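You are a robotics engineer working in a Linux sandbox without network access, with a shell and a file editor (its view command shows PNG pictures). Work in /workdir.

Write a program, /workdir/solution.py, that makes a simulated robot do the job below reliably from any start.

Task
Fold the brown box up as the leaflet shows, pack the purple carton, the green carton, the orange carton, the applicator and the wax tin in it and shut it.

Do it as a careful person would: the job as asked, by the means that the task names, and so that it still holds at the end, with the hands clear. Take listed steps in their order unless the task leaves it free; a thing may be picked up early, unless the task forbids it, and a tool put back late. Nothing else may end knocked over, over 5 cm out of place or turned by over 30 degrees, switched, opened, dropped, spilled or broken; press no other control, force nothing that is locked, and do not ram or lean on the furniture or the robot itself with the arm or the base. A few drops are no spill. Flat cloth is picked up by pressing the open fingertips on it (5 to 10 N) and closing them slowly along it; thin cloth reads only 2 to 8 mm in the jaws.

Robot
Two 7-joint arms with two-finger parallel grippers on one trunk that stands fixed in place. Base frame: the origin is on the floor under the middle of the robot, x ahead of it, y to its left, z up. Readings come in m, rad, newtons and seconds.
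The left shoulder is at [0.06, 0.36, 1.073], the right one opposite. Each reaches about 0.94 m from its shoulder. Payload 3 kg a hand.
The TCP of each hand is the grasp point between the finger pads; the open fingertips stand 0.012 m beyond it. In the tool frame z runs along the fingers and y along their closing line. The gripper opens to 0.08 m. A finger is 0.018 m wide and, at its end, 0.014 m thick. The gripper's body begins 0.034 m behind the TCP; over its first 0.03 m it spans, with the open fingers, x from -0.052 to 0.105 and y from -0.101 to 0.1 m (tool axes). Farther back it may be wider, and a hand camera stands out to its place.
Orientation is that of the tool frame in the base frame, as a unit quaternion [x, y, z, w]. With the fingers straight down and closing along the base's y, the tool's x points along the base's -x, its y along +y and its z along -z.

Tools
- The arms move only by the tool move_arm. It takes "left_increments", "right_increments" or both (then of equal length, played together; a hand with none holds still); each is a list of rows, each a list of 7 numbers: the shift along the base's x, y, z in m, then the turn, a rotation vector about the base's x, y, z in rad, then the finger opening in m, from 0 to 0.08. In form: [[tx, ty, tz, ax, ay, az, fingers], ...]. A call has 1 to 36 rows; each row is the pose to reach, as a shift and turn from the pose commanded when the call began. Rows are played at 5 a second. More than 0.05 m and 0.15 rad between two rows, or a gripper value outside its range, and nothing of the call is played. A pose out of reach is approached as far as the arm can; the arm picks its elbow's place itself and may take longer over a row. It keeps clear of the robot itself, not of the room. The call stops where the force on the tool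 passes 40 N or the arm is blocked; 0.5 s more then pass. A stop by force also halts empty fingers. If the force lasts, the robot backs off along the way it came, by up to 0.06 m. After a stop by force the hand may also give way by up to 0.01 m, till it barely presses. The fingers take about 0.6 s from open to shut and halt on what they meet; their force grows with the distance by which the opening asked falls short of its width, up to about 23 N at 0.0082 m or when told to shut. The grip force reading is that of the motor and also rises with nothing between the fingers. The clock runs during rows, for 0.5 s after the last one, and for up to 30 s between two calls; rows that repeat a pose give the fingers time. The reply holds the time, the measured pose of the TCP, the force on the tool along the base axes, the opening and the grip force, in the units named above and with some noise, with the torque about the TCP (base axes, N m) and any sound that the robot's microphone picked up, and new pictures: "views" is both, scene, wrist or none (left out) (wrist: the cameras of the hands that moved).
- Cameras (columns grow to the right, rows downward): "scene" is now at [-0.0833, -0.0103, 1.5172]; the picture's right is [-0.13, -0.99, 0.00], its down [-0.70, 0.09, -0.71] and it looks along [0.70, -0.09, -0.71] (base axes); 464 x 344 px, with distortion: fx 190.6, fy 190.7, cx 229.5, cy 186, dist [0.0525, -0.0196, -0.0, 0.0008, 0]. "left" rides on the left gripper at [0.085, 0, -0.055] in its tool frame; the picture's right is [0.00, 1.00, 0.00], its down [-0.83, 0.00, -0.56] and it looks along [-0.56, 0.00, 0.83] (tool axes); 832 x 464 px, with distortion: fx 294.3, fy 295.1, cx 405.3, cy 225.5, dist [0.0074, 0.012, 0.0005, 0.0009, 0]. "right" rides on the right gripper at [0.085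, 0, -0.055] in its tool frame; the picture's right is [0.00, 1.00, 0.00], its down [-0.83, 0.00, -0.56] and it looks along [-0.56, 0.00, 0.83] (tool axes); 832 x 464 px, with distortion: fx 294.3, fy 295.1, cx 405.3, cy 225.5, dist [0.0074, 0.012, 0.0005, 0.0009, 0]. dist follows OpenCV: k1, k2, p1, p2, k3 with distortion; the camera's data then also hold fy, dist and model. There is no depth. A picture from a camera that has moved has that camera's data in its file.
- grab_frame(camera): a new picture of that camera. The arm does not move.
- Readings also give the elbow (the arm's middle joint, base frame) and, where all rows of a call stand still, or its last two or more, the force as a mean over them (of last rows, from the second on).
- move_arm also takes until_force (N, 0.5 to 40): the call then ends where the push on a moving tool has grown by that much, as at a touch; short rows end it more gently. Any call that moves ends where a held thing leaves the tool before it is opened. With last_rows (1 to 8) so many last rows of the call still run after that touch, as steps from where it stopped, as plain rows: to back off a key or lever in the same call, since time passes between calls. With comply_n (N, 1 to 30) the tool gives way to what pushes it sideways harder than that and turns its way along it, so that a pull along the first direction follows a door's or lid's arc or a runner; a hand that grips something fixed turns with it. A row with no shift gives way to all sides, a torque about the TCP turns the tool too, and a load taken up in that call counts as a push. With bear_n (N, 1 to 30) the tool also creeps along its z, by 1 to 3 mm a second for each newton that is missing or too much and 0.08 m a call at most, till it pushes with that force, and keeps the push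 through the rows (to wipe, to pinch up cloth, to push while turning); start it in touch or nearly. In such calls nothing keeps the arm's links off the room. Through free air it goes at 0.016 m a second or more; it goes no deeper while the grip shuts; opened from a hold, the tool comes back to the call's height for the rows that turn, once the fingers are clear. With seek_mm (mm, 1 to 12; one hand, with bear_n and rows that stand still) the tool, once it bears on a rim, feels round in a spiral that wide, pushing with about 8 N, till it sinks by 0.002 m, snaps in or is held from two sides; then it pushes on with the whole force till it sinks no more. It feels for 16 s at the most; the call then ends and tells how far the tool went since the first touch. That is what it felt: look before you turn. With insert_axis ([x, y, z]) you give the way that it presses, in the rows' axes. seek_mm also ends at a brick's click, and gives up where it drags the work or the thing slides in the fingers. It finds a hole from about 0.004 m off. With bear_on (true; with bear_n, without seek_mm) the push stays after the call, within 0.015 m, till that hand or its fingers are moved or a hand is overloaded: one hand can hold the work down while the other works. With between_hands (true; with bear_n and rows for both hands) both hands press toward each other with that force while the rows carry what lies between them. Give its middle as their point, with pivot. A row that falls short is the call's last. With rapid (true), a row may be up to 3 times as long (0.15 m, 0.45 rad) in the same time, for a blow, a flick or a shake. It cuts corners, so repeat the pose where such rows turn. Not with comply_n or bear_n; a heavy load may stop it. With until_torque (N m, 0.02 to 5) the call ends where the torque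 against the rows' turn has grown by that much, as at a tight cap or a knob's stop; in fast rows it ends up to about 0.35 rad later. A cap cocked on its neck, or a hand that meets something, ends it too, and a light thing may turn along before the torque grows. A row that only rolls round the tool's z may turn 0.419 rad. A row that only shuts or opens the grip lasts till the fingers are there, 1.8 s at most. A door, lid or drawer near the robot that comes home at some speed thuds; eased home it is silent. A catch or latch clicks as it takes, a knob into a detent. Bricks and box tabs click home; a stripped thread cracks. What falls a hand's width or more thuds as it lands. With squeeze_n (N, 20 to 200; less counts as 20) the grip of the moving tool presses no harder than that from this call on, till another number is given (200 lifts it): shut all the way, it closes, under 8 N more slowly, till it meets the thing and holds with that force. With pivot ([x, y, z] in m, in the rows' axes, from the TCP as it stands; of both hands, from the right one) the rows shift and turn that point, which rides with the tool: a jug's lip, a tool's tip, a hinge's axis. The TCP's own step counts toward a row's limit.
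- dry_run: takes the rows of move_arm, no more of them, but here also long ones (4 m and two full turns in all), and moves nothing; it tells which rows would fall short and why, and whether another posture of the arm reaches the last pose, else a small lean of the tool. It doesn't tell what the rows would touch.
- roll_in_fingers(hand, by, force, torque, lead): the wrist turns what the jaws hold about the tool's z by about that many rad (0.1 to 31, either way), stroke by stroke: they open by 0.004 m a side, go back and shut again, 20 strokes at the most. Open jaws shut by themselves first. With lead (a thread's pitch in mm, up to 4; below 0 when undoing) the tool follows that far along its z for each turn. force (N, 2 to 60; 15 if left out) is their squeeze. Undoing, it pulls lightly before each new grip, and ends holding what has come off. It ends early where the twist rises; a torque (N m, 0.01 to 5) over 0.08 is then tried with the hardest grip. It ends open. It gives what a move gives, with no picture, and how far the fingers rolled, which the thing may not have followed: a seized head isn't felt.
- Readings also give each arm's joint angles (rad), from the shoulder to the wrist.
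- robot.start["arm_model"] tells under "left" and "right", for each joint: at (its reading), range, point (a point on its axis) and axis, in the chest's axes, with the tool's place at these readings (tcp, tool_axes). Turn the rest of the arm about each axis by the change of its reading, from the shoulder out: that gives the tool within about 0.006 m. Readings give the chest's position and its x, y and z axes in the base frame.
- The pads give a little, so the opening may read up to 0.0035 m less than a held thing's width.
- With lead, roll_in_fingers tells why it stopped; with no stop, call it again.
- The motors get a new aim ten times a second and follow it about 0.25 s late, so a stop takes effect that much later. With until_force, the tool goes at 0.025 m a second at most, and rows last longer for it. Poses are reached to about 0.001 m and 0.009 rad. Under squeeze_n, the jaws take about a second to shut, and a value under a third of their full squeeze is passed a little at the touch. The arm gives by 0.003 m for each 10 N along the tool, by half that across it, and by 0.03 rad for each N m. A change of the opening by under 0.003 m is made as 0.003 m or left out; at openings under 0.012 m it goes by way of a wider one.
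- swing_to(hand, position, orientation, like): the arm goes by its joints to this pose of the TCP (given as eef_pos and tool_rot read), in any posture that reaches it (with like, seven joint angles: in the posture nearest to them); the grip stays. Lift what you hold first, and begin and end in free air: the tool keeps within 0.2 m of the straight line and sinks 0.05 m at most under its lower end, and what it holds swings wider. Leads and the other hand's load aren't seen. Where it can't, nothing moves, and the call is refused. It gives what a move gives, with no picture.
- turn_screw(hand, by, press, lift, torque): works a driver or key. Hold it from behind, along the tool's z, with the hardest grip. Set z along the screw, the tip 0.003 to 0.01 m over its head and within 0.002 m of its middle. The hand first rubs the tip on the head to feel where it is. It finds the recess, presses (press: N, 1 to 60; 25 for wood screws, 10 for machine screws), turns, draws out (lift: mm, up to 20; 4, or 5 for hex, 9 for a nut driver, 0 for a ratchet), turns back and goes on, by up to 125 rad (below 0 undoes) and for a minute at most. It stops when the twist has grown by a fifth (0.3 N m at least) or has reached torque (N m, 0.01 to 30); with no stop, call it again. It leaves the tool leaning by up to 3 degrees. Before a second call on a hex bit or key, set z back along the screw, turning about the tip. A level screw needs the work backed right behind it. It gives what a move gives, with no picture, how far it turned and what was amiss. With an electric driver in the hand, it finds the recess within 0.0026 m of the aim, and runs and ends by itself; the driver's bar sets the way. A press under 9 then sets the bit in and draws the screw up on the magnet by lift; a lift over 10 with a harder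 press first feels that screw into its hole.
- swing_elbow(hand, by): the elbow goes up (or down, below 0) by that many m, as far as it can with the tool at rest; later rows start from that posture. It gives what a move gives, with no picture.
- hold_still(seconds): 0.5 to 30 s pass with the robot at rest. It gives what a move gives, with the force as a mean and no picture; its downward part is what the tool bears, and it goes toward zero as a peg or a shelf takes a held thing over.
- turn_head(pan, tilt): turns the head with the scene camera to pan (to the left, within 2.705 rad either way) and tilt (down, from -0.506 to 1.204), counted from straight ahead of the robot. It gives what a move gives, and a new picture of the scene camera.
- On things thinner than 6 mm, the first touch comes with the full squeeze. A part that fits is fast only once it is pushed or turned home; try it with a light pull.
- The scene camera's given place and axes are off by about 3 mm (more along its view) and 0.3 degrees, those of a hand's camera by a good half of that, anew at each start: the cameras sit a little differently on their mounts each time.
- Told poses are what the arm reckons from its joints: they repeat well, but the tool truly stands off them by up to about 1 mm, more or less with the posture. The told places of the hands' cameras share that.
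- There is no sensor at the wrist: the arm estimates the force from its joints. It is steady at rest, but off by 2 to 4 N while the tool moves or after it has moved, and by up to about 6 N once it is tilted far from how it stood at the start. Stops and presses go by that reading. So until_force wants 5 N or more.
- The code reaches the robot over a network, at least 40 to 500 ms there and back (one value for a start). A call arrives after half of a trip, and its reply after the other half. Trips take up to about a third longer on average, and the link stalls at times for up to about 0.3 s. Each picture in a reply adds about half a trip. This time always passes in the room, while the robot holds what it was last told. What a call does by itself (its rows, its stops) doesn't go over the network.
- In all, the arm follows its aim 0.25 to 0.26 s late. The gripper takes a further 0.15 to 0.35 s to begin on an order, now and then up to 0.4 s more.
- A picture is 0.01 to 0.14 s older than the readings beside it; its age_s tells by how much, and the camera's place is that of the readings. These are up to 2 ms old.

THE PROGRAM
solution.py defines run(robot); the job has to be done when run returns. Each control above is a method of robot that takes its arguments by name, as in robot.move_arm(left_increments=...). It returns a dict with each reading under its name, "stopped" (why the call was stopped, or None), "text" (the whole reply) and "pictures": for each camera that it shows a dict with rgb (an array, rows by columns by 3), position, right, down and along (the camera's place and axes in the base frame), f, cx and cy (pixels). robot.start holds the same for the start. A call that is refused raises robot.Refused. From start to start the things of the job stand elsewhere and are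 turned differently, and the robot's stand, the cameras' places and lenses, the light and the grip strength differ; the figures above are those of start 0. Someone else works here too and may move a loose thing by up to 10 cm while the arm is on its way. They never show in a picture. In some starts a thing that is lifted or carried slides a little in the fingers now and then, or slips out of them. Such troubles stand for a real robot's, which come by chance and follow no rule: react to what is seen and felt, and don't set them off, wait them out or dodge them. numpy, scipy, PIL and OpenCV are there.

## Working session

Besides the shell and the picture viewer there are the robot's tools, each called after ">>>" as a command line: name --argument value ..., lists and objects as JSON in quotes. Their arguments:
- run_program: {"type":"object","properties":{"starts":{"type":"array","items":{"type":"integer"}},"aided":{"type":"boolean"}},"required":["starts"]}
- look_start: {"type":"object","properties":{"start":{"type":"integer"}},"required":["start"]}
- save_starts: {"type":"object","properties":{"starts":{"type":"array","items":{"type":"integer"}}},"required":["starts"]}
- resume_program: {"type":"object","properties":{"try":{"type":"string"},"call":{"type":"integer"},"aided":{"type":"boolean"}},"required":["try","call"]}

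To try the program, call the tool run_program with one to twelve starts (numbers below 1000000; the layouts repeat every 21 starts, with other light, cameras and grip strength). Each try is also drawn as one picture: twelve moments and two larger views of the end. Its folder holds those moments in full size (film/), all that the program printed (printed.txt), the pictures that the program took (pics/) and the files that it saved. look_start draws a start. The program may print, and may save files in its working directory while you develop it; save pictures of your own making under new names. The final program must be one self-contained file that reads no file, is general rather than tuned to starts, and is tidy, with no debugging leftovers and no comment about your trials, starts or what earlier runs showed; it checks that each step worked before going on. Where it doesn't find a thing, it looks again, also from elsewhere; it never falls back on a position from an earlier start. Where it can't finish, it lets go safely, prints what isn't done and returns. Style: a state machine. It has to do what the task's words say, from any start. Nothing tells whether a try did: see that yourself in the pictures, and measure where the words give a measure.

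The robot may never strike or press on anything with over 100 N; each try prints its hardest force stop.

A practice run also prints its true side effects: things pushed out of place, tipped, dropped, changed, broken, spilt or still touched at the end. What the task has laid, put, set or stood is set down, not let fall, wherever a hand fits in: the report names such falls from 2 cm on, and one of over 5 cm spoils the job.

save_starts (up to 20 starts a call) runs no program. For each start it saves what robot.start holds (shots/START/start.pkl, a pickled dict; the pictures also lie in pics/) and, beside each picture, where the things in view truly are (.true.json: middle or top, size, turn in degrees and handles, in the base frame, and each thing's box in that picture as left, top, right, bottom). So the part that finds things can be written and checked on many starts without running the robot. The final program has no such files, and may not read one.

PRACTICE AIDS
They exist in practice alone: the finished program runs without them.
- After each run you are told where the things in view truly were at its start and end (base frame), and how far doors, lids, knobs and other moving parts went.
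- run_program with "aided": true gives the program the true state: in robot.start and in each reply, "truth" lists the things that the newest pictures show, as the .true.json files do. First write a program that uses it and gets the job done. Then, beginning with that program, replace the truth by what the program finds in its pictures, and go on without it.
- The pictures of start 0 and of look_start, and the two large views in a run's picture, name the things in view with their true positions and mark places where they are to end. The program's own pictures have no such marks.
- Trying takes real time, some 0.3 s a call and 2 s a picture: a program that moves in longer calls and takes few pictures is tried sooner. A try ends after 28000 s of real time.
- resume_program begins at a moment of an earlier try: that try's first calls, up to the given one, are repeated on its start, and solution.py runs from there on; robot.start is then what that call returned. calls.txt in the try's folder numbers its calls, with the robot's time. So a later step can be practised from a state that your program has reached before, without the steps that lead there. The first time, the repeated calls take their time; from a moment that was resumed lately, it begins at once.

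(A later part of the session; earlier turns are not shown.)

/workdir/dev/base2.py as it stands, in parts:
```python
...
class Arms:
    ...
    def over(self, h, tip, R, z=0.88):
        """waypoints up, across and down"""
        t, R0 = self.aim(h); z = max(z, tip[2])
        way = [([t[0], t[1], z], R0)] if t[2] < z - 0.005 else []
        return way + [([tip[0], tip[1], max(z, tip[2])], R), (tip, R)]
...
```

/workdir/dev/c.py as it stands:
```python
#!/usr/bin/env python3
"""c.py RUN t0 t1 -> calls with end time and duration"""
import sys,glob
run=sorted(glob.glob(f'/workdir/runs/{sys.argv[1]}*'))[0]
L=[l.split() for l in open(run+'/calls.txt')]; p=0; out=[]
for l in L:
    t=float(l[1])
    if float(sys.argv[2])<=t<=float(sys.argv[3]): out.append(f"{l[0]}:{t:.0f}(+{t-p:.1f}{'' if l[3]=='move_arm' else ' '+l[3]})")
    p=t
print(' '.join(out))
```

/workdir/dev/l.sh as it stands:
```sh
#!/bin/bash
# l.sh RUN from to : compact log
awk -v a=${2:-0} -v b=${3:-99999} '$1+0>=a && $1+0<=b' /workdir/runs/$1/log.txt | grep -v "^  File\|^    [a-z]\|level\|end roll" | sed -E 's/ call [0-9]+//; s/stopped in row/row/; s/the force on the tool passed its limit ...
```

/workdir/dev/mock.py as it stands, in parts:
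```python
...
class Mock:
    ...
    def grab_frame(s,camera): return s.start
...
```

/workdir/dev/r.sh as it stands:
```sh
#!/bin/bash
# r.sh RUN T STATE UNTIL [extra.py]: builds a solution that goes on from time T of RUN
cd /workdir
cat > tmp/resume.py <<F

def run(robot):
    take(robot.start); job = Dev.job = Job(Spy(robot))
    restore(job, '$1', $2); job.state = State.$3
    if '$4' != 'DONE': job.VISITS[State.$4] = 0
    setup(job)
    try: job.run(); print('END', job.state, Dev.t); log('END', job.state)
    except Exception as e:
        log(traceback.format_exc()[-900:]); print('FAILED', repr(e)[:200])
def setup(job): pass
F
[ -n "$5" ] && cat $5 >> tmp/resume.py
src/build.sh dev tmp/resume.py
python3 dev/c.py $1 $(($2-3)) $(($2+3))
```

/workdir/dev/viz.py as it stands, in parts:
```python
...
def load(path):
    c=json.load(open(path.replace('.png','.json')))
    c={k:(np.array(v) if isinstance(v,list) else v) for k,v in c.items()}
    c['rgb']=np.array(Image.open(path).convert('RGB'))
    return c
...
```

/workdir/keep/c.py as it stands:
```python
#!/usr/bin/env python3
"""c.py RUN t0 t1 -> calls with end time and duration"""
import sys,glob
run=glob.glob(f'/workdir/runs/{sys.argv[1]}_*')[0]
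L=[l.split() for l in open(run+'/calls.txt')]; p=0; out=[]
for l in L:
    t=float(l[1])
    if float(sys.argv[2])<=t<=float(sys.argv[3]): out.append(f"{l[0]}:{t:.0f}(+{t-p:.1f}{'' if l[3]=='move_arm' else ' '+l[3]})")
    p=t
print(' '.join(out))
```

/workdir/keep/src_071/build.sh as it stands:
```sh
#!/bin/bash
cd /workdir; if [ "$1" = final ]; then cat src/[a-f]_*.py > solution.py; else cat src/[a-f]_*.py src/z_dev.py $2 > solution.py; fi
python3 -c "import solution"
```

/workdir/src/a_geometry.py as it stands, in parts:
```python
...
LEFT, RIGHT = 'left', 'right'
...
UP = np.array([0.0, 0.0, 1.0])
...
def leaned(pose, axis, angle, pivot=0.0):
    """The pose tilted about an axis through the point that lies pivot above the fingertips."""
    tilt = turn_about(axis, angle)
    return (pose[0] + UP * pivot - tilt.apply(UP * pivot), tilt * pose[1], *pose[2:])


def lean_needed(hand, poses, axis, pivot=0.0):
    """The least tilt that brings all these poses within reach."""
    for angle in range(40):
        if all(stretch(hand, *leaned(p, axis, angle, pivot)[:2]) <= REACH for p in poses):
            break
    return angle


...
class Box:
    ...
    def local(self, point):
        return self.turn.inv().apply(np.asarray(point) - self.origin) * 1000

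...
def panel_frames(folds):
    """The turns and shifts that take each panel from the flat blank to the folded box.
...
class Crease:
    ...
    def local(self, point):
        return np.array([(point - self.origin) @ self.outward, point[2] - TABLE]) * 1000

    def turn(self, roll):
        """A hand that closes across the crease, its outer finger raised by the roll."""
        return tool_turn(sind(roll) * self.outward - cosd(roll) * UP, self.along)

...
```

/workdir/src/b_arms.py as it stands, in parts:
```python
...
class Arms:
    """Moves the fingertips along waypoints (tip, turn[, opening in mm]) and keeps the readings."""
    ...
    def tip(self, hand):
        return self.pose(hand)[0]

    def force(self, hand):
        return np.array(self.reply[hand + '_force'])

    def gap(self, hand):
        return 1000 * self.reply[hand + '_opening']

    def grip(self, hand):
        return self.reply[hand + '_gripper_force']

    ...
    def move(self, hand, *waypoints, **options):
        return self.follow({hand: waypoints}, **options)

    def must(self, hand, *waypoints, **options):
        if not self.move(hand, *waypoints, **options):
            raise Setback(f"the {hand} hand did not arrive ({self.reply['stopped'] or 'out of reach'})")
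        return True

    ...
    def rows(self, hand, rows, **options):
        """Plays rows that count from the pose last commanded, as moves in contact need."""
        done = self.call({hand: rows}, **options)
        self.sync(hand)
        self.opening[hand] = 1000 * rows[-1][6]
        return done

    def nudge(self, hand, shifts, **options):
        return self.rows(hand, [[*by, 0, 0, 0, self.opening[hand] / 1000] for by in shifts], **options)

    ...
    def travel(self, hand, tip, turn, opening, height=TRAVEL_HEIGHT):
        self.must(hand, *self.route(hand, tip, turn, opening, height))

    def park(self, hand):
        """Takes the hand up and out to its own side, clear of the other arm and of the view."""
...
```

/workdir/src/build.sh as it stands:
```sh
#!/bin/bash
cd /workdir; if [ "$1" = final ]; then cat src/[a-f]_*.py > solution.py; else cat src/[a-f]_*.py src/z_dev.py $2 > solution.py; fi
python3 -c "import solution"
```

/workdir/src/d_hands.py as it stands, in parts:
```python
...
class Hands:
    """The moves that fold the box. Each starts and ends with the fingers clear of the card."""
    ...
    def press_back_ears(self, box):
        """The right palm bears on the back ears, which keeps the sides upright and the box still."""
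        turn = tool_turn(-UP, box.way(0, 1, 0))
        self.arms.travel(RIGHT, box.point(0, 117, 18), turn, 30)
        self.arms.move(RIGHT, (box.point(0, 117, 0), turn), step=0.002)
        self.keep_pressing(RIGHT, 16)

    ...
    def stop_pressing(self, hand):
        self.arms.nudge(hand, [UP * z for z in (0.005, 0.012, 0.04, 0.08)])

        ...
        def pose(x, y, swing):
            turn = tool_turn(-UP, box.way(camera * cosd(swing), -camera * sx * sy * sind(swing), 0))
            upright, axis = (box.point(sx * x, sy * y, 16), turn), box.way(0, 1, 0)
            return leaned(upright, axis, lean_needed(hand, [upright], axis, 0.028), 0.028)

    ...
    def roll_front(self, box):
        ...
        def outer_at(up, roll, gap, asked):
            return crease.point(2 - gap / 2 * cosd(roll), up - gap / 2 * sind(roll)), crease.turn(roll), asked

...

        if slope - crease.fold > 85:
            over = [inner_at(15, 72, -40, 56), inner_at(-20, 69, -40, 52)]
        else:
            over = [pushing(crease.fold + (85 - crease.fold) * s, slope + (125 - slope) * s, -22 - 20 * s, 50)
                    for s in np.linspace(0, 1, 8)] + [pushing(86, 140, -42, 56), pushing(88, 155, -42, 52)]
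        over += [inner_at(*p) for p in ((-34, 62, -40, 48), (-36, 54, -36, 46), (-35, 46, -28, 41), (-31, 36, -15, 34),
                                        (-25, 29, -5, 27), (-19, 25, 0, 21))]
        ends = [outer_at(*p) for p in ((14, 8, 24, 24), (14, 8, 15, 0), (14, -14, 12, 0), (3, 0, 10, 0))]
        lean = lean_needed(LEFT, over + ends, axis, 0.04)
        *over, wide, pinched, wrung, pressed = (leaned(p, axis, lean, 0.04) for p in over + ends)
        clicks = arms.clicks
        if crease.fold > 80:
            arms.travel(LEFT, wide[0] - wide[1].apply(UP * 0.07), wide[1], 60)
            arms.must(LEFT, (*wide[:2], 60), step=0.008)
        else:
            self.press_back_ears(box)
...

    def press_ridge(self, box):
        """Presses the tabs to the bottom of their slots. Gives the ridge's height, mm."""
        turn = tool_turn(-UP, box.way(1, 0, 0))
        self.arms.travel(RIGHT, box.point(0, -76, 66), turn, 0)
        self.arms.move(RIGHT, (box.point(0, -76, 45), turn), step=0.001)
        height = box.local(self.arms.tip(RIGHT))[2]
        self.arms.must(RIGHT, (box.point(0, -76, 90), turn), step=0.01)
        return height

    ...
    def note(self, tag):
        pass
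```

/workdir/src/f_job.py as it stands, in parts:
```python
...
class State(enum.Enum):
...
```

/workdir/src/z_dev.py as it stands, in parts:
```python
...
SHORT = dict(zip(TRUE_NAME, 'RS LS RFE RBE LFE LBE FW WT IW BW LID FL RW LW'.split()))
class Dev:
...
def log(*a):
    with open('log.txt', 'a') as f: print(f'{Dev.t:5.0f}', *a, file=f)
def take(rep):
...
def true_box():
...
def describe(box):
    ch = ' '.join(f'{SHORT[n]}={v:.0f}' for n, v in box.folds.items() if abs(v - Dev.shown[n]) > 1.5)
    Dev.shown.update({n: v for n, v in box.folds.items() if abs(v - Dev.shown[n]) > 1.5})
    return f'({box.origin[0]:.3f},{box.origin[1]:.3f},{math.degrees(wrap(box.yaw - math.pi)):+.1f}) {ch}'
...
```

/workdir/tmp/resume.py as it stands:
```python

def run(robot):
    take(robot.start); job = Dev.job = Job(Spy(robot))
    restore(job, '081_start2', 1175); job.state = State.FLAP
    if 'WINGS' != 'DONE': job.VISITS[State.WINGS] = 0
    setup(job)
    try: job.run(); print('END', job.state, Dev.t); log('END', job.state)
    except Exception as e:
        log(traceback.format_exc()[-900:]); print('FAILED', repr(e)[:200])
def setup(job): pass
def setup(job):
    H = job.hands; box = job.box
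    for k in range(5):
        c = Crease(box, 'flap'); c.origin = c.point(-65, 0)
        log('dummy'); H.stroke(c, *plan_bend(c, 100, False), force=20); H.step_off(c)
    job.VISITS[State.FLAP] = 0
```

```bash
cd /workdir; cat dev/kin.py; python3 - <<'E'
import pickle
s=pickle.load(open('shots/0/start.pkl','rb'))
for h in ('left','right'):
    m=s['arm_model'][h]
    print(h)
    for k,v in m.items(): print(k,v)
E
grep -h "parked left" runs/081_start*/log.txt | head -50
```

```text
import pickle, numpy as np
from scipy.spatial.transform import Rotation as Rot
D=pickle.load(open('/workdir/shots/0/start.pkl','rb'))
M=D['arm_model']; CH=np.array([0,0,1.0731])
def rod(a,t):
    K=np.array([[0,-a[2],a[1]],[a[2],0,-a[0]],[-a[1],a[0],0]]); return np.eye(3)+np.sin(t)*K+(1-np.cos(t))*K@K
class Kin:
    def __init__(s,h):
        m=M[h]; s.q0=np.array(m['at']); s.lim=np.array(m['range']); s.P=np.array(m['point'])+CH
        s.A=np.array(m['axis']); s.A/=np.linalg.norm(s.A,axis=1)[:,None]
        s.tcp=np.array(m['tcp'])+CH; s.R0=Rot.from_matrix(np.array(m['tool_axes']).T).as_matrix()
    def fk(s,q):
        R=np.eye(3); t=np.zeros(3); P=[];A=[]
        for i in range(7):
            P.append(R@s.P[i]+t); A.append(R@s.A[i])
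            Ri=rod(s.A[i],q[i]-s.q0[i]); t=R@(s.P[i]-Ri@s.P[i])+t; R=R@Ri
        return R@s.tcp+t,R@s.R0,np.array(P),np.array(A)
    def ik(s,p,R,q=None,it=60):
        q=s.q0.copy() if q is None else q.copy(); Rm=R.as_matrix()
        for k in range(it):
            pp,RR,P,A=s.fk(q)
            e=np.r_[p-pp,0.3*Rot.from_matrix(Rm@RR.T).as_rotvec()]
            if np.linalg.norm(e)<2e-4: break
            J=np.vstack([np.cross(A,pp-P).T,0.3*A.T])
            dq=J.T@np.linalg.solve(J@J.T+4e-4*np.eye(6),e)
            q=np.clip(q+dq*min(1,0.3/np.abs(dq).max()),s.lim[:,0],s.lim[:,1])
        return q,np.linalg.norm(e)
K={h:Kin(h) for h in ('left','right')}
left
at [0.15115, -0.00611, 0.05672, 2.07014, 0.00052, 1.07844, 0.20717]
range [[-2.86234, 2.86234], [-1.72788, 1.72788], [-2.86234, 2.86234], [0.10472, 3.03687], [-2.86234, 2.86234], [-0.57596, 3.12414], [-3.64774, 2.07694]]
point [[0.06, 0.36, 0.0], [0.06, 0.36, 0.0], [0.0581, 0.3603, 0.316], [0.1388, 0.3433, 0.3165], [0.508, 0.2655, 0.2073], [0.508, 0.2655, 0.2073], [0.594, 0.2473, 0.1003]]
axis [[0.0, 0.0, -1.0], [0.1506, 0.9886, 0.0], [0.006, -0.0009, -1.0], [0.2063, 0.9785, 0.0003], [-0.8619, 0.1816, 0.4735], [0.2061, 0.9785, -0.0002], [0.0008, 0.0, 1.0]]
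slides [False, False, False, False, False, False, False]
tcp [0.5939, 0.2473, 0.0003]
tool_axes [[-1.0, 0.0004, 0.0008], [0.0004, 1.0, 0.0], [-0.0008, 0.0, -1.0]]
right
at [0.23038, -0.20909, 0.1206, 2.38604, 0.03072, 0.96307, 0.33074]
range [[-2.86234, 2.86234], [-1.72788, 1.72788], [-2.86234, 2.86234], [0.10472, 3.03687], [-2.86234, 2.86234], [-0.57596, 3.12414], [-3.64774, 2.07694]]
point [[0.06, -0.36, 0.0], [0.06, -0.36, 0.0], [-0.0038, -0.375, 0.3091], [0.0719, -0.347, 0.3261], [0.4138, -0.2268, 0.1746], [0.4138, -0.2268, 0.1746], [0.497, -0.1982, 0.0677]]
axis [[0.0, 0.0, 1.0], [-0.2283, 0.9736, 0.0], [-0.202, -0.0474, 0.9782], [-0.3413, 0.9396, -0.025], [0.7765, 0.2669, -0.5708], [-0.3249, 0.9458, 0.0003], [0.0001, 0.0003, -1.0]]
slides [False, False, False, False, False, False, False]
tcp [0.497, -0.1982, -0.0323]
tool_axes [[-1.0, -0.0001, -0.0001], [-0.0001, 1.0, 0.0003], [0.0001, 0.0003, -1.0]]
   54    parked left [-2.06  0.69  2.02  2.51 -0.7   1.1  -1.12]
   55    parked left [-2.06  0.69  2.02  2.52 -0.7   1.09 -1.13]
   56    parked left [-2.06  0.69  2.02  2.52 -0.7   1.09 -1.13]
   56    parked left [-2.06  0.69  2.03  2.52 -0.7   1.09 -1.12]
   57    parked left [-2.06  0.69  2.02  2.51 -0.7   1.1  -1.13]
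   58    parked left [-2.06  0.69  2.02  2.51 -0.7   1.09 -1.13]
```

```bash
cd /workdir; head -c 1500 runs/081_start7/calls.txt; echo; grep -n swing runs/081_start*/calls.txt | head -30; ls runs/081_start7 | head; grep -h "parked right" runs/081_start*/log.txt | head -30
```

```text
1 1.8 s move_arm
2 1.9 s grab_frame
3 15.0 s move_arm
4 15.2 s grab_frame
5 19.1 s move_arm
6 19.3 s grab_frame
7 23.2 s move_arm
8 23.4 s grab_frame
9 29.5 s move_arm
10 31.1 s move_arm
11 31.3 s grab_frame
12 40.9 s move_arm
13 45.0 s swing_to
14 46.8 s move_arm
15 47.0 s grab_frame
16 51.7 s move_arm
17 56.8 s swing_to
18 60.2 s move_arm
19 60.4 s grab_frame
20 64.3 s move_arm
21 64.5 s grab_frame
22 72.0 s move_arm
23 74.8 s move_arm
24 76.7 s move_arm
25 78.1 s move_arm
26 80.3 s move_arm
27 81.6 s move_arm
28 82.9 s move_arm
29 84.7 s move_arm
30 88.7 s move_arm
31 89.7 s move_arm
32 92.4 s move_arm
33 94.6 s move_arm
34 94.8 s grab_frame
35 98.7 s move_arm
36 98.9 s grab_frame
37 106.3 s move_arm
38 108.1 s move_arm
39 110.4 s move_arm
40 114.6 s move_arm
41 115.7 s move_arm
42 118.0 s move_arm
43 120.2 s move_arm
44 120.4 s grab_frame
45 124.3 s move_arm
46 124.5 s grab_frame
47 132.9 s move_arm
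48 134.8 s move_arm
49 136.2 s move_arm
50 138.5 s move_arm
51 139.9 s move_arm
52 144.6 s move_arm
53 151.2 s move_arm
54 156.9 s hold_still
55 158.9 s move_arm
56 164.2 s move_arm
57 165.6 s move_arm
58 169.9 s move_arm
59 170.0 s grab_frame
60 174.0 s move_arm
61 174.1 s grab_frame
62 181.2 s move_arm
63 182.5 s move_arm
64 183.7 s move_arm
65 185.8 s move_arm
66 187.1 s move_arm
67 188.3 s move_arm
68 190.8 s move_arm
69 190.9 s grab_frame
70 194.9 s move_arm
71 195.0 s grab_frame
72 202.0 s move_arm
73 204.8 s move_arm
74 206.7 s move_arm
75 208.1 s move_arm
76 210.3 s mo
runs/081_start2/calls.txt:13:13 42.8 s swing_to
runs/081_start2/calls.txt:17:17 54.4 s swing_to
runs/081_start2/calls.txt:130:130 330.4 s swing_to
runs/081_start2/calls.txt:142:142 371.6 s swing_to
runs/081_start2/calls.txt:159:159 428.2 s swing_to
runs/081_start2/calls.txt:176:176 484.4 s swing_to
runs/081_start2/calls.txt:358:358 937.0 s swing_to
runs/081_start2/calls.txt:379:379 995.2 s swing_to
runs/081_start2/calls.txt:817:817 1943.0 s swing_to
runs/081_start4/calls.txt:13:13 43.8 s swing_to
runs/081_start4/calls.txt:17:17 54.9 s swing_to
runs/081_start4/calls.txt:171:171 440.1 s swing_to
runs/081_start4/calls.txt:177:177 458.6 s swing_to
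runs/081_start4/calls.txt:189:189 499.6 s swing_to
runs/081_start4/calls.txt:206:206 555.6 s swing_to
runs/081_start4/calls.txt:676:676 1654.9 s swing_to
runs/081_start4/calls.txt:697:697 1711.0 s swing_to
runs/081_start4/calls.txt:886:886 2148.3 s swing_to
runs/081_start4/calls.txt:925:925 2258.7 s swing_to
runs/081_start4/calls.txt:946:946 2308.5 s swing_to
runs/081_start4/calls.txt:987:987 2401.7 s swing_to
runs/081_start4/calls.txt:1028:1028 2491.6 s swing_to
runs/081_start4/calls.txt:1109:1109 2673.1 s swing_to
runs/081_start4/calls.txt:1139:1139 2737.1 s swing_to
runs/081_start4/calls.txt:1201:1201 2901.7 s swing_to
runs/081_start4/calls.txt:1243:1243 3003.7 s swing_to
runs/081_start42/calls.txt:13:13 44.2 s swing_to
runs/081_start42/calls.txt:17:17 55.7 s swing_to
runs/081_start42/calls.txt:118:118 322.2 s swing_to
runs/081_start42/calls.txt:130:130 364.7 s swing_to
calls.txt
film
film.png
log.txt
looks.jsonl
pics
printed.txt
solution.py
   43    parked right [-2.15  0.78  1.78  2.31 -0.83  1.19 -1.48]
   44    parked right [-2.16  0.78  1.78  2.31 -0.84  1.19 -1.48]
 2247    parked right [-2.04  1.16  1.81  2.26 -1.1   1.48 -1.32]
   44    parked right [-2.16  0.78  1.78  2.31 -0.83  1.19 -1.48]
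   44    parked right [-2.16  0.77  1.78  2.3  -0.83  1.19 -1.49]
 1550    parked right [-2.06  1.08  1.8   2.27 -1.05  1.42 -1.34]
 1745    parked right [-1.97  1.4   1.86  2.25 -1.25  1.69 -1.24]
   45    parked right [-2.16  0.79  1.78  2.31 -0.84  1.19 -1.48]
 1022    parked right [-2.    1.32  1.84  2.26 -1.21  1.61 -1.27]
   46    parked right [-2.16  0.78  1.78  2.31 -0.84  1.19 -1.48]
 2067    parked right [-2.05  1.13  1.81  2.27 -1.09  1.46 -1.32]
```

```bash
cd /workdir; cat > tmp/w7.py <<'E'
WATCH = ['front', 'ridge', 'inner', 'near front ear', 'far front ear', 'near side', 'far side']
_follow = Arms.follow
def follow(self, waypoints, **k):
    ok = _follow(self, waypoints, **k)
    caller = [f.name for f in traceback.extract_stack()[-6:-1]]
    if 'roll_front' in caller and LEFT in waypoints and 'travel' not in caller:
        h = LEFT
        take(self.robot.r.grab_frame(camera='scene')); take(self.robot.r.grab_frame(camera=h))
        b = true_box(); F = Dev.folds
        log('   w', ' '.join(f'{SHORT[x]}={F[x]:.0f}' for x in WATCH), 'tip', b.local(self.tip(h)).round(), 'z', b.turn.inv().apply(self.pose(h)[1].apply(UP)).round(2), f'gap {self.gap(h):.0f} grip {self.grip(h):.0f} F', b.turn.inv().apply(self.force(h)).round(), describe(b)[:21], Dev.things['brown box']['tilt'])
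    return ok
Arms.follow = follow
def setup(job): job.VISITS[State.LOCK] = 1
E
dev/r.sh 081_start7 907 LOCK FLAP tmp/w7.py
```

```text
337:907(+3.9) 338:908(+0.2 grab_frame)
```

```bash
cd /workdir; dev/r.sh 081_start7 909 LOCK FLAP tmp/w7.py
```

```text
337:907(+3.9) 338:908(+0.2 grab_frame)
```

>>> resume_program --try "081_start7" --call 338 --aided true

```text
start 7: the program ran to its end; ended at 970 s after 38 calls; force stops 1, the hardest at 40 N; side effects: none; picture: runs/085_start7/film.png
truly, at the start (base frame, m): brown box middle [0.719, -0.225, 0.741], turned -180.0 degrees; purple carton middle [0.861, 0.108, 0.757], turned 58.0 degrees; brown box inside top [0.719, -0.226, 0.743], turned -180.0 degrees; green carton middle [0.806, 0.143, 0.753], turned 58.0 degrees; orange carton middle [0.752, 0.177, 0.754], turned 58.0 degrees; applicator middle [0.702, 0.208, 0.755], turned 58.0 degrees; wax tin middle [0.647, 0.243, 0.754], turned 58.0 degrees; blue goods tray middle [0.755, 0.174, 0.744], turned 58.0 degrees; brown box right side middle [0.59, -0.225, 0.741], turned to 0.0 degrees (shut 90.0, open 0.0); brown box right front ear middle [0.591, -0.107, 0.741], turned to -0.0 degrees (shut 90.0, open 0.0); brown box right back ear middle [0.591, -0.342, 0.741], turned to 0.0 degrees (shut 90.0, open 0.0); brown box front wall middle [0.719, -0.106, 0.741], turned to -0.0 degrees (shut 90.0, open 0.0); brown box wall top middle [0.719, -0.077, 0.741], turned to -0.0 degrees (shut 90.0, open 0.0); brown box back wall middle [0.719, -0.343, 0.741], turned to -0.0 degrees (shut 90.0, open 0.0); brown box inner wall middle [0.719, -0.047, 0.741], turned to -0.0 degrees (shut 90.0, open 0.0); brown box right lid wing middle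 [0.601, -0.46, 0.741], turned to 0.0 degrees (shut 90.0, open 0.0)
truly, at the end (base frame, m): brown box middle [0.668, -0.194, 0.741], turned -180.0 degrees; purple carton middle [0.861, 0.108, 0.757], turned 58.0 degrees; brown box inside top [0.668, -0.196, 0.743], turned -180.0 degrees; green carton middle [0.806, 0.143, 0.753], turned 58.0 degrees; orange carton middle [0.752, 0.177, 0.754], turned 58.0 degrees; applicator middle [0.702, 0.208, 0.755], turned 58.0 degrees; wax tin middle [0.647, 0.243, 0.754], turned 58.0 degrees; brown box right lid wing middle [0.552, -0.43, 0.742], turned to 0.0 degrees (shut 90.0, open 0.0); brown box lid flap middle [0.67, -0.534, 0.742], turned to 0.0 degrees (shut 90.0, open 0.0); brown box lid middle [0.669, -0.426, 0.741], turned to 0.0 degrees (shut 90.0, open 0.0); teal towel middle [0.748, -0.72, 0.759], its own corners [[0.764, -0.713, 0.741], [0.81, -0.8, 0.741], [0.764, -0.752, 0.791], [0.65, -0.624, 0.741]], 29% lying open; brown box right back ear middle [0.587, -0.304, 0.768], turned to 44.2 degrees (shut 90.0, open 0.0); brown box back wall middle [0.669, -0.313, 0.741], turned to -0.0 degrees (shut 90.0, open 0.0); brown box left lid wing middle [0.787, -0.428, 0.742], turned to 0.1 degrees (shut 90.0, open 0.0); blue goods tray middle [0.755, 0.174, 0.744], turned 58.0 degrees
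truly, parts that move: brown box right side turns from 90 (shut) to 0 (open) degrees: 0 at the start, -0.1 to 144 on the way, 89.4 at the end; brown box right front ear turns from 90 (shut) to 0 (open) degrees: -0 at the start, -21.4 to 138.3 on the way, 89.6 at the end; brown box right back ear turns from 90 (shut) to 0 (open) degrees: 0 at the start, -21.4 to 96.8 on the way, 44.2 at the end; brown box front wall turns from 90 (shut) to 0 (open) degrees: -0 at the start, -0.1 to 90.6 on the way, 89.5 at the end; brown box wall top turns from 90 (shut) to 0 (open) degrees: -0 at the start, -0.1 to 98 on the way, 91.3 at the end; brown box back wall turns from 90 (shut) to 0 (open) degrees: -0 at the start, -3 to 2.9 on the way, -0 at the end; brown box inner wall turns from 90 (shut) to 0 (open) degrees: -0 at the start, -1.4 to 108.8 on the way, 87.9 at the end; brown box right lid wing turns from 90 (shut) to 0 (open) degrees: 0 at the start, 0 to 0 on the way, 0 at the end
Could not lock the front wall with its tabs. Not done: lock the front wall with its tabs; fold the lid's flap; fold the lid's wings; raise the back wall; pack the goods; shut the lid.
END State.LOCK 970.1
```

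```bash
cd /workdir; cat runs/085_start7/log.txt | cut -c1-200
```

```text
  908 roll_front call 0
  930    STOP stopped in row 5 (left hand): the held thing left the tool; the commanded p
  931    w FW=90 WT=98 IW=59 RFE=90 LFE=81 RS=90 LS=87 tip [ 43. -82.  30.] z [-0.    0.01 -1.  ] gap 20 grip 5 F [ 3. -2.  8.] (0.667,-0.186,+1.2) F 0
  935    w FW=90 WT=97 IW=60 RFE=90 LFE=90 RS=90 LS=87 tip [ 43. -81.  21.] z [-0.01 -0.13 -0.99] gap 26 grip 13 F [ 4. -3. 14.] (0.667,-0.187,+0.8) R 0
  937    w FW=90 WT=71 IW=109 RFE=90 LFE=90 RS=88 LS=87 tip [ 43. -88.  20.] z [-0.   -0.12 -0.99] gap 11 grip 35 F [ 6. -1. 13.] (0.668,-0.192,+0.7) W 0
  939    w FW=90 WT=72 IW=108 RFE=90 LFE=90 RS=88 LS=87 tip [ 42. -85.  20.] z [-0.01  0.24 -0.97] gap 9 grip 32 F [0. 2. 7.] (0.667,-0.185,+0.2) B 14
  942    w FW=90 WT=74 IW=106 RFE=90 LFE=90 RS=88 LS=87 tip [ 43. -88.  19.] z [-0.01  0.01 -1.  ] gap 9 grip 32 F [ 6.  0. 26.] (0.667,-0.193,+0.2) W 1
  944    short left [ 0.622 -0.099  0.743] by 0.017 0.02 stretch 0.647 F [-0. -1. -2.] ['set_jaws', 'shift', 'move', 'follow'] [0.45, 0.998, 0.312, 1.367, -0.354, 0.819, 0.869]
  944    w FW=90 WT=76 IW=103 RFE=90 LFE=90 RS=89 LS=87 tip [ 42. -87.  19.] z [-0.01  0.01 -1.  ] gap 24 grip 0 F [ 1.  1. -2.] (0.666,-0.192,+0.2) W 0
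  946    SOUND heard: click, click
  946    w FW=91 WT=91 IW=88 RFE=90 LFE=90 RS=89 LS=87 tip [ 42. -94.  11.] z [-0.01 -0.13 -0.99] gap 24 grip 0 F [ 5. -9. 24.] (0.668,-0.195,+0.4) W 0
  949    short left [ 0.622 -0.117  0.832] by 0.018 0.01 stretch 0.670 F [-1. -1. -2.] ['g', 'roll_front', 'move', 'follow'] [0.553, 0.969, 0.257, 1.215, -0.36, 1.11, 0.909]
  949    w FW=90 WT=91 IW=88 RFE=90 LFE=90 RS=89 LS=87 tip [ 47. -84.  75.] z [ 0.01 -0.15 -0.99] gap 40 grip 0 F [ 1.  1. -2.] (0.668,-0.194,+0.4)  0
  967    parked left [-2.06  0.69  2.02  2.51 -0.7   1.09 -1.13]
  970    parked right [-2.1   0.97  1.79  2.29 -0.98  1.33 -1.39]
  970 END State.LOCK
```

```bash
cd /workdir; cp -r src keep/src_081; python3 - <<'E'
import re
p='src/d_hands.py'; s=open(p).read()
old=s[s.index("        ends = [outer_at(*p) for p in ((14, 8, 24, 24)"):s.index("    def press_ridge(self, box):")]
new='''        ends = [outer_at(*p) for p in ((14, 8, 24, 24), (14, 8, 15, 0), (14, -14, 12, 0), (14, 0, 10, 0))]
        lean = lean_needed(LEFT, over + ends, axis, 0.04)
        *over, wide, pinched, wrung, upright = (leaned(p, axis, lean, 0.04) for p in over + ends)
        clicks = arms.clicks
        if crease.fold > 80:
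            arms.park(RIGHT)
            arms.travel(LEFT, wide[0] - wide[1].apply(UP * 0.07), wide[1], 60)
            arms.must(LEFT, (wide[0] - wide[1].apply(UP * 0.008), wide[1], 60), step=0.008)
        else:
            self.press_back_ears(box)
            arms.travel(LEFT, over[0][0] + crease.outward * 0.012, *over[0][1:], height=0.89)
            arms.must(LEFT, *over, step=0.005)
            self.stop_pressing(RIGHT)
            arms.move(LEFT, wide, step=0.003)
        for pose, step in ((pinched, 0.003), (wrung, 0.001), (upright, 0.0015)):
            arms.move(LEFT, pose, step=step)
        self.seat_tabs(clicks)
        tip, turn = arms.pose(LEFT)
        arms.move(LEFT, *[(tip, turn, 40)] * 3, (tip - turn.apply(UP * 0.08), turn), step=0.02)
        self.clicked = arms.clicks > clicks

    def seat_tabs(self, clicks):
        """By turns the left palm bears on the ridge and the fingers pinch the tabs over their slots."""
        arms, still = self.arms, [np.zeros(3)] * 4
        for _ in range(4):
            if arms.clicks > clicks:
                break
            arms.rows(LEFT, [[0] * 6 + [0.016]] * 4)
            self.note('opened')
            arms.nudge(LEFT, [-UP * 0.0012 * k for k in range(1, 17)], until_force=9)
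            self.note('palm')
            arms.rows(LEFT, [[0] * 6 + [0]] * 4)
            self.note('pinched')
            arms.nudge(LEFT, still * 2, bear_n=24)
            self.note('pressed')
            arms.rows(LEFT, [[0] * 6 + [0.013]] * 10, bear_n=26)
            self.note('eased')
            arms.nudge(LEFT, [UP * 0.004, UP * 0.009])

'''
s=s.replace(old,new); open(p,'w').write(s)
E
cat > tmp/w7.py <<'E'
WATCH = ['front', 'ridge', 'inner']
def wnote(self, tag):
    if tag.startswith('lost'): return log(tag)
    A = self.arms; h = LEFT
    take(A.robot.r.grab_frame(camera='scene')); take(A.robot.r.grab_frame(camera=h))
    b = true_box(); F = Dev.folds
    R, s = panel_frames(F)['inner']; tab = R[0] @ [0, -205.7, 1.5] + s[0]
    log('   w', tag, ' '.join(f'{SHORT[x]}={F[x]:.1f}' for x in WATCH), 'tab', tab[1:].round(1), 'tip', b.local(A.tip(h)).round(), f'gap {A.gap(h):.1f} grip {A.grip(h):.0f} F', b.turn.inv().apply(A.force(h)).round(), describe(b)[:19], Dev.things['brown box']['tilt'])
Hands.note = wnote
def setup(job): job.VISITS[State.LOCK] = 1; job.hands.clicked = False
E
dev/r.sh 081_start7 997 LOCK FLAP tmp/w7.py
```

```text
376:996(+4.0) 377:996(+0.1 grab_frame)
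```

>>> resume_program --try "081_start7" --call 377 --aided true

```text
start 7: the program ran to its end; ended at 1041 s after 27 calls; force stops 2, the hardest at 40 N; side effects: none; picture: runs/086_start7/film.png
truly, at the start (base frame, m): brown box middle [0.719, -0.225, 0.741], turned -180.0 degrees; purple carton middle [0.861, 0.108, 0.757], turned 58.0 degrees; brown box inside top [0.719, -0.226, 0.743], turned -180.0 degrees; green carton middle [0.806, 0.143, 0.753], turned 58.0 degrees; orange carton middle [0.752, 0.177, 0.754], turned 58.0 degrees; applicator middle [0.702, 0.208, 0.755], turned 58.0 degrees; wax tin middle [0.647, 0.243, 0.754], turned 58.0 degrees; blue goods tray middle [0.755, 0.174, 0.744], turned 58.0 degrees; brown box right side middle [0.59, -0.225, 0.741], turned to 0.0 degrees (shut 90.0, open 0.0); brown box right front ear middle [0.591, -0.107, 0.741], turned to -0.0 degrees (shut 90.0, open 0.0); brown box right back ear middle [0.591, -0.342, 0.741], turned to 0.0 degrees (shut 90.0, open 0.0); brown box front wall middle [0.719, -0.106, 0.741], turned to -0.0 degrees (shut 90.0, open 0.0); brown box wall top middle [0.719, -0.077, 0.741], turned to -0.0 degrees (shut 90.0, open 0.0); brown box back wall middle [0.719, -0.343, 0.741], turned to -0.0 degrees (shut 90.0, open 0.0); brown box inner wall middle [0.719, -0.047, 0.741], turned to -0.0 degrees (shut 90.0, open 0.0); brown box right lid wing middle [0.601, -0.46, 0.741], turned to 0.0 degrees (shut 90.0, open 0.0)
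truly, at the end (base frame, m): brown box middle [0.667, -0.196, 0.742], turned -178.0 degrees; purple carton middle [0.861, 0.108, 0.757], turned 58.0 degrees; brown box inside top [0.667, -0.198, 0.743], turned -178.0 degrees; green carton middle [0.806, 0.143, 0.753], turned 58.0 degrees; orange carton middle [0.752, 0.177, 0.754], turned 58.0 degrees; applicator middle [0.702, 0.208, 0.755], turned 58.0 degrees; wax tin middle [0.647, 0.243, 0.754], turned 58.0 degrees; brown box right lid wing middle [0.556, -0.434, 0.742], turned to 0.0 degrees (shut 90.0, open 0.0); brown box lid flap middle [0.676, -0.536, 0.742], turned to 0.2 degrees (shut 90.0, open 0.0); brown box lid middle [0.673, -0.427, 0.741], turned to 0.0 degrees (shut 90.0, open 0.0); teal towel middle [0.748, -0.72, 0.759], its own corners [[0.764, -0.713, 0.741], [0.81, -0.8, 0.741], [0.764, -0.752, 0.791], [0.65, -0.624, 0.741]], 29% lying open; brown box right back ear middle [0.589, -0.307, 0.768], turned to 44.5 degrees (shut 90.0, open 0.0); brown box back wall middle [0.67, -0.314, 0.742], turned to -0.0 degrees (shut 90.0, open 0.0); blue goods tray middle [0.755, 0.174, 0.744], turned 58.0 degrees; brown box left lid wing middle [0.791, -0.427, 0.742], turned to 0.4 degrees (shut 90.0, open 0.0)
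truly, parts that move: brown box right side turns from 90 (shut) to 0 (open) degrees: 0 at the start, 0 to 90.3 on the way, 89.2 at the end; brown box right front ear turns from 90 (shut) to 0 (open) degrees: -0 at the start, -0 to 91.6 on the way, 89.6 at the end; brown box right back ear turns from 90 (shut) to 0 (open) degrees: 0 at the start, 0 to 44.5 on the way, 44.5 at the end; brown box front wall turns from 90 (shut) to 0 (open) degrees: -0 at the start, -0 to 90.6 on the way, 89.5 at the end; brown box wall top turns from 90 (shut) to 0 (open) degrees: -0 at the start, -0 to 98.3 on the way, 89 at the end; brown box back wall turns from 90 (shut) to 0 (open) degrees: -0 at the start, -7 to 2.1 on the way, -0 at the end; brown box inner wall turns from 90 (shut) to 0 (open) degrees: -0 at the start, -0.9 to 112.5 on the way, 90.2 at the end; brown box right lid wing turns from 90 (shut) to 0 (open) degrees: 0 at the start, 0 to 0 on the way, 0 at the end
Could not lock the front wall with its tabs. Not done: lock the front wall with its tabs; fold the lid's flap; fold the lid's wings; raise the back wall; pack the goods; shut the lid.
END State.LOCK 1041.4
```

```bash
cd /workdir; cat runs/086_start7/log.txt | cut -c1-200
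```

```text
  996 roll_front call 0
 1001    parked right [-2.07  1.1   1.8   2.28 -1.06  1.42 -1.34]
 1014    w opened FW=89.1 WT=71.2 IW=99.2 tab [-75.9   3.6] tip [ 45. -84.  17.] gap 16.5 grip 2 F [-1.  2. -0.] (0.666,-0.192,+1.4) 0
 1016    w palm FW=89.2 WT=73.9 IW=97.4 tab [-76.6   3.1] tip [ 45. -84.  12.] gap 16.5 grip 2 F [-0.  1.  0.] (0.666,-0.192,+1.4) 0
 1019    w pinched FW=90.0 WT=70.5 IW=109.6 tab [-85.    2.6] tip [ 45. -87.  12.] gap 8.9 grip 39 F [1. 1. 1.] (0.666,-0.195,+1.7) 0
 1022    w pressed FW=90.0 WT=70.9 IW=109.3 tab [-85.1   2.6] tip [ 44. -87.  12.] gap 8.9 grip 39 F [ 5. -4. 24.] (0.667,-0.196,+1.7) 0
 1025    SOUND heard: click, click
 1025    w eased FW=90.5 WT=89.0 IW=90.2 tab [-83.8   0.4] tip [ 44. -86.  10.] gap 12.9 grip 0 F [10. -5. 26.] (0.667,-0.196,+1.6) 0
 1041    parked left [-2.06  0.69  2.02  2.52 -0.71  1.09 -1.12]
 1041 END State.LOCK
```

```bash
cd /workdir; python3 - <<'E'
p='src/d_hands.py'; s=open(p).read()
old=s[s.index("        ends = [outer_at(*p) for p in ((14, 8, 24, 24)"):s.index("    def press_ridge(self, box):")]
new='''        ends = [outer_at(18, 8, 24, 24), outer_at(18, 8, 15, 0), outer_at(18, 0, 10, 0)]
        lean = lean_needed(LEFT, over + ends, axis, 0.04)
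        *over, wide, pinched, upright = (leaned(p, axis, lean, 0.04) for p in over + ends)
        clicks = arms.clicks
        if crease.fold > 80:
            arms.park(RIGHT)
            arms.travel(LEFT, wide[0] - wide[1].apply(UP * 0.07), wide[1], 60)
            arms.must(LEFT, (*wide[:2], 60), step=0.008)
        else:
            self.press_back_ears(box)
            arms.travel(LEFT, over[0][0] + crease.outward * 0.012, *over[0][1:], height=0.89)
            arms.must(LEFT, *over, step=0.005)
            self.stop_pressing(RIGHT)
            arms.move(LEFT, wide, step=0.003)
        arms.move(LEFT, *[pinched] * 4, upright, step=0.003)
        for _ in range(5):
            if arms.clicks > clicks:
                break
            self.seat_tabs()
        tip, turn = arms.pose(LEFT)
        arms.move(LEFT, *[(tip, turn, 40)] * 3, (tip - turn.apply(UP * 0.08), turn), step=0.02)
        self.clicked = arms.clicks > clicks

    def seat_tabs(self):
        """The left fingers pinch the tabs over their slots, and ease off while the palm bears on the ridge."""
        arms = self.arms
        arms.rows(LEFT, [[0] * 7] * 4)
        self.note('pinched')
        arms.rows(LEFT, [[0] * 7] * 8, bear_n=24)
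        self.note('pressed')
        arms.rows(LEFT, [[0] * 6 + [0.013]] * 12, bear_n=26)
        self.note('eased')
        arms.nudge(LEFT, [UP * 0.004, UP * 0.009])

'''
s=s.replace(old,new); open(p,'w').write(s)
E
dev/r.sh 081_start7 909 LOCK FLAP tmp/w7.py
```

```text
337:907(+3.9) 338:908(+0.2 grab_frame)
```

>>> resume_program --try "081_start7" --call 338 --aided true

```text
start 7: the program ran to its end; ended at 989 s after 48 calls; force stops 0; side effects: none; picture: runs/087_start7/film.png
truly, at the start (base frame, m): brown box middle [0.719, -0.225, 0.741], turned -180.0 degrees; purple carton middle [0.861, 0.108, 0.757], turned 58.0 degrees; brown box inside top [0.719, -0.226, 0.743], turned -180.0 degrees; green carton middle [0.806, 0.143, 0.753], turned 58.0 degrees; orange carton middle [0.752, 0.177, 0.754], turned 58.0 degrees; applicator middle [0.702, 0.208, 0.755], turned 58.0 degrees; wax tin middle [0.647, 0.243, 0.754], turned 58.0 degrees; blue goods tray middle [0.755, 0.174, 0.744], turned 58.0 degrees; brown box right side middle [0.59, -0.225, 0.741], turned to 0.0 degrees (shut 90.0, open 0.0); brown box right front ear middle [0.591, -0.107, 0.741], turned to -0.0 degrees (shut 90.0, open 0.0); brown box right back ear middle [0.591, -0.342, 0.741], turned to 0.0 degrees (shut 90.0, open 0.0); brown box front wall middle [0.719, -0.106, 0.741], turned to -0.0 degrees (shut 90.0, open 0.0); brown box wall top middle [0.719, -0.077, 0.741], turned to -0.0 degrees (shut 90.0, open 0.0); brown box back wall middle [0.719, -0.343, 0.741], turned to -0.0 degrees (shut 90.0, open 0.0); brown box inner wall middle [0.719, -0.047, 0.741], turned to -0.0 degrees (shut 90.0, open 0.0); brown box right lid wing middle [0.601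, -0.46, 0.741], turned to 0.0 degrees (shut 90.0, open 0.0)
truly, at the end (base frame, m): brown box middle [0.669, -0.187, 0.742], turned -179.0 degrees; purple carton middle [0.861, 0.108, 0.757], turned 58.0 degrees; brown box inside top [0.669, -0.188, 0.743], turned -179.0 degrees; green carton middle [0.806, 0.143, 0.753], turned 58.0 degrees; orange carton middle [0.752, 0.177, 0.754], turned 58.0 degrees; applicator middle [0.702, 0.208, 0.755], turned 58.0 degrees; wax tin middle [0.647, 0.243, 0.754], turned 58.0 degrees; brown box right lid wing middle [0.555, -0.423, 0.742], turned to 0.0 degrees (shut 90.0, open 0.0); brown box lid flap middle [0.674, -0.526, 0.742], turned to 0.0 degrees (shut 90.0, open 0.0); brown box lid middle [0.672, -0.418, 0.741], turned to 0.1 degrees (shut 90.0, open 0.0); teal towel middle [0.748, -0.72, 0.759], its own corners [[0.764, -0.713, 0.741], [0.81, -0.8, 0.741], [0.764, -0.752, 0.791], [0.65, -0.624, 0.741]], 29% lying open; brown box right back ear middle [0.589, -0.297, 0.768], turned to 44.3 degrees (shut 90.0, open 0.0); brown box back wall middle [0.671, -0.305, 0.742], turned to -0.2 degrees (shut 90.0, open 0.0); blue goods tray middle [0.755, 0.174, 0.744], turned 58.0 degrees; brown box left lid wing middle [0.79, -0.42, 0.742], turned to 0.1 degrees (shut 90.0, open 0.0)
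truly, parts that move: brown box right side turns from 90 (shut) to 0 (open) degrees: 0 at the start, 0 to 90.1 on the way, 89.2 at the end; brown box right front ear turns from 90 (shut) to 0 (open) degrees: -0 at the start, -0 to 90.6 on the way, 89.6 at the end; brown box right back ear turns from 90 (shut) to 0 (open) degrees: 0 at the start, 0 to 44.5 on the way, 44.3 at the end; brown box front wall turns from 90 (shut) to 0 (open) degrees: -0 at the start, -0 to 90.5 on the way, 89.5 at the end; brown box wall top turns from 90 (shut) to 0 (open) degrees: -0 at the start, -0 to 97.5 on the way, 88.8 at the end; brown box back wall turns from 90 (shut) to 0 (open) degrees: -0 at the start, -1 to 2.1 on the way, -0.2 at the end; brown box inner wall turns from 90 (shut) to 0 (open) degrees: -0 at the start, -0.9 to 110 on the way, 90.4 at the end; brown box right lid wing turns from 90 (shut) to 0 (open) degrees: 0 at the start, 0 to 0 on the way, 0 at the end
Could not lock the front wall with its tabs. Not done: lock the front wall with its tabs; fold the lid's flap; fold the lid's wings; raise the back wall; pack the goods; shut the lid.
END State.LOCK 989.0
```

```bash
cd /workdir; cat runs/087_start7/log.txt | cut -c1-200
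```

```text
  908 roll_front call 0
  929    STOP stopped in row 36 (left hand): the held thing left the tool; the commanded 
  931    STOP stopped in row 6 (left hand): the held thing left the tool; the commanded p
  938    w pinched FW=90.0 WT=70.1 IW=110.0 tab [-85.    2.7] tip [ 43. -88.  21.] gap 8.9 grip 38 F [-2.  3.  6.] (0.667,-0.187,+0.5) 0
  941    w pressed FW=90.3 WT=70.2 IW=109.9 tab [-85.    2.6] tip [ 43. -88.  21.] gap 8.9 grip 39 F [ 5. -3. 23.] (0.667,-0.187,+0.5) 0
  945    w eased FW=89.4 WT=73.3 IW=98.5 tab [-77.1   3. ] tip [ 44. -85.  12.] gap 15.5 grip 17 F [ 7. -6. 25.] (0.668,-0.185,+0.3) 0
  948    w pinched FW=89.7 WT=70.0 IW=107.2 tab [-82.3   2.8] tip [ 44. -87.  12.] gap 11.6 grip 35 F [ 2. -0.  9.] (0.669,-0.186,+0.6) 1
  951    w pressed FW=89.8 WT=69.7 IW=108.4 tab [-83.1   2.8] tip [ 44. -87.  12.] gap 10.6 grip 30 F [ 7. -4. 24.] (0.669,-0.186,+0.5) 0
  955    w eased FW=90.4 WT=69.3 IW=108.8 tab [-83.1   2.7] tip [ 43. -86.  12.] gap 13.2 grip 0 F [ 6. -5. 25.] (0.669,-0.187,+0.7) 0
  958    w pinched FW=90.0 WT=71.5 IW=108.7 tab [-85.1   2.5] tip [ 44. -88.  12.] gap 8.9 grip 39 F [ 0. -0.  8.] (0.669,-0.187,+0.7) 0
  961    w pressed FW=90.1 WT=72.5 IW=107.7 tab [-85.    2.4] tip [ 44. -88.  12.] gap 8.9 grip 39 F [ 6. -5. 22.] (0.669,-0.187,+0.7) 0
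  965    SOUND heard: click, click
  965    w eased FW=90.5 WT=88.6 IW=90.6 tab [-83.8   0.4] tip [ 43. -86.  10.] gap 12.9 grip 0 F [ 3. -1. 26.] (0.669,-0.187,+0.7) 0
  986    parked left [-2.07  0.68  2.03  2.51 -0.7   1.09 -1.13]
  989    parked right [-2.1   0.97  1.78  2.29 -0.98  1.32 -1.4 ]
  989 END State.LOCK
```

```bash
cd /workdir; sed -i 's/arms.nudge(LEFT, \[UP \* 0.004, UP \* 0.009\])/arms.nudge(LEFT, [UP * 0.005, UP * 0.011])/; s/        for _ in range(5):\n            if arms.clicks/XX/' src/d_hands.py; grep -rh "held thing left" runs/0[0-5]*/printed.txt | cut -c1-330 | sort | uniq -c | sort -rn | head -3; dev/l.sh 081_start4 2700 3400 | grep -v " moved" | head -40
```

```text
      5   STOP stopped in row 2 (right hand): the held thing left the tool; the comma
      1   STOP stopped in row 3 (left hand): the held thing left the tool; the comman
      1   ( row 3 (left hand): the held thing left the tool; the commanded pose is now the measured one )

 2708 ready (0.692,-0.218,-10.0) LID=75 LBE=87 0 [-1. -1. 1.] [ 0. -2. -1.]
 2711 squeezed (0.693,-0.219,-10.0) LID=74 0 [ 2. -2. 2.] [-2. -2. -1.]
 2714 down (0.694,-0.219,-10.0) LID=91 RW=38 LW=35 0 [ 1. -0. 4.] [-0. 1. -1.]
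 2716 let go (0.706,-0.220,-9.0) 0 [-0. -0. 4.] [ 1. -0. -1.]
 2722 home (0.706,-0.221,-9.0) LID=103 RW=-11 LW=-10 0 [ 1. 3. 18.] [ 1. -1. -1.]
 2726 -> 169.5 |  (0.706,-0.221,-9.0) BW=48 LID=62 FL=102 RW=8 LW=9 E:BW-4 E:LID-28 E:RW+83 E:LW+81 q0.55
 2744 shut_lid
 2752 STOP row 16 (right hand): 40N
 2752 lost SETBACK the left hand did not arrive (row 16 (right hand): 40N |  (0.706,-0.221,-9.0) BW=45 LID=60 E:BW+46 E:LID+30 E:RW+83 E:LW+81 q0.77
 2776 press_lid
 2800 -> 52.100119987401385 |  (0.706,-0.221,-9.0) BW=38 LBE=85 E:BW-6 E:LID+7 E:RW+84 E:LW+81 q0.75
 2806 shut_lid
 2820 STOP row 16 (left hand): 40N
 2820 lost SETBACK the left hand did not arrive (row 16 (left hand): 40N |  (0.706,-0.221,-9.0) E:BW-24 E:LID+28 E:RW+82 E:LW+81
 2843 shut_lid
 2872 ready (0.707,-0.221,-9.0) 0 [ 1. -0. 2.] [ 0. -1. -1.]
 2874 squeezed (0.707,-0.221,-9.0) 0 [1. 0. 2.] [ 0. -1. -2.]
 2878 down (0.707,-0.221,-9.0) LID=56 0 [ 2. -2. 0.] [ 1. -2. -1.]
 2879 let go (0.707,-0.221,-9.0) 0 [ 0. -2. -1.] [ 1. -1. 0.]
 2886 home (0.707,-0.221,-9.0) 0 [-1. -1. 1.] [ 0. -1. 0.]
 2891 -> 180.0 |  (0.707,-0.221,-9.0) E:BW-4 E:LID+21 E:RW+82 E:LW+81
 2909 shut_lid
 2922 STOP row 16 (left hand): 40N
 2922 lost SETBACK the left hand did not arrive (row 16 (left hand): 40N |  (0.707,-0.221,-9.0) E(-0.1,1.9,-0.3) E:BW+5 E:LID-6 E:RW+82 E:LW+81
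 2944 shut_lid
 2974 ready (0.707,-0.222,-9.0) 0 [ 0. -1. 1.] [-0. -1. -1.]
 2976 squeezed (0.707,-0.222,-9.0) 0 [ 1. -2. 0.] [-2. -2. -0.]
 2979 down (0.707,-0.222,-9.0) 0 [ 3. -0. 3.] [ 1. -3. 2.]
 2981 let go (0.707,-0.222,-9.0) 0 [ 1. -1. 2.] [ 1. -1. -2.]
 2988 home (0.707,-0.222,-9.0) 0 [ 0. -3. 5.] [ 1. -1. 0.]
 2992 -> 180.0 |  (0.707,-0.222,-9.0) E(-0.1,1.0,-0.5) E:BW+52 E:LID+35 E:RW+82 E:LW+81 q0.79
 3023 END State.DONE
```

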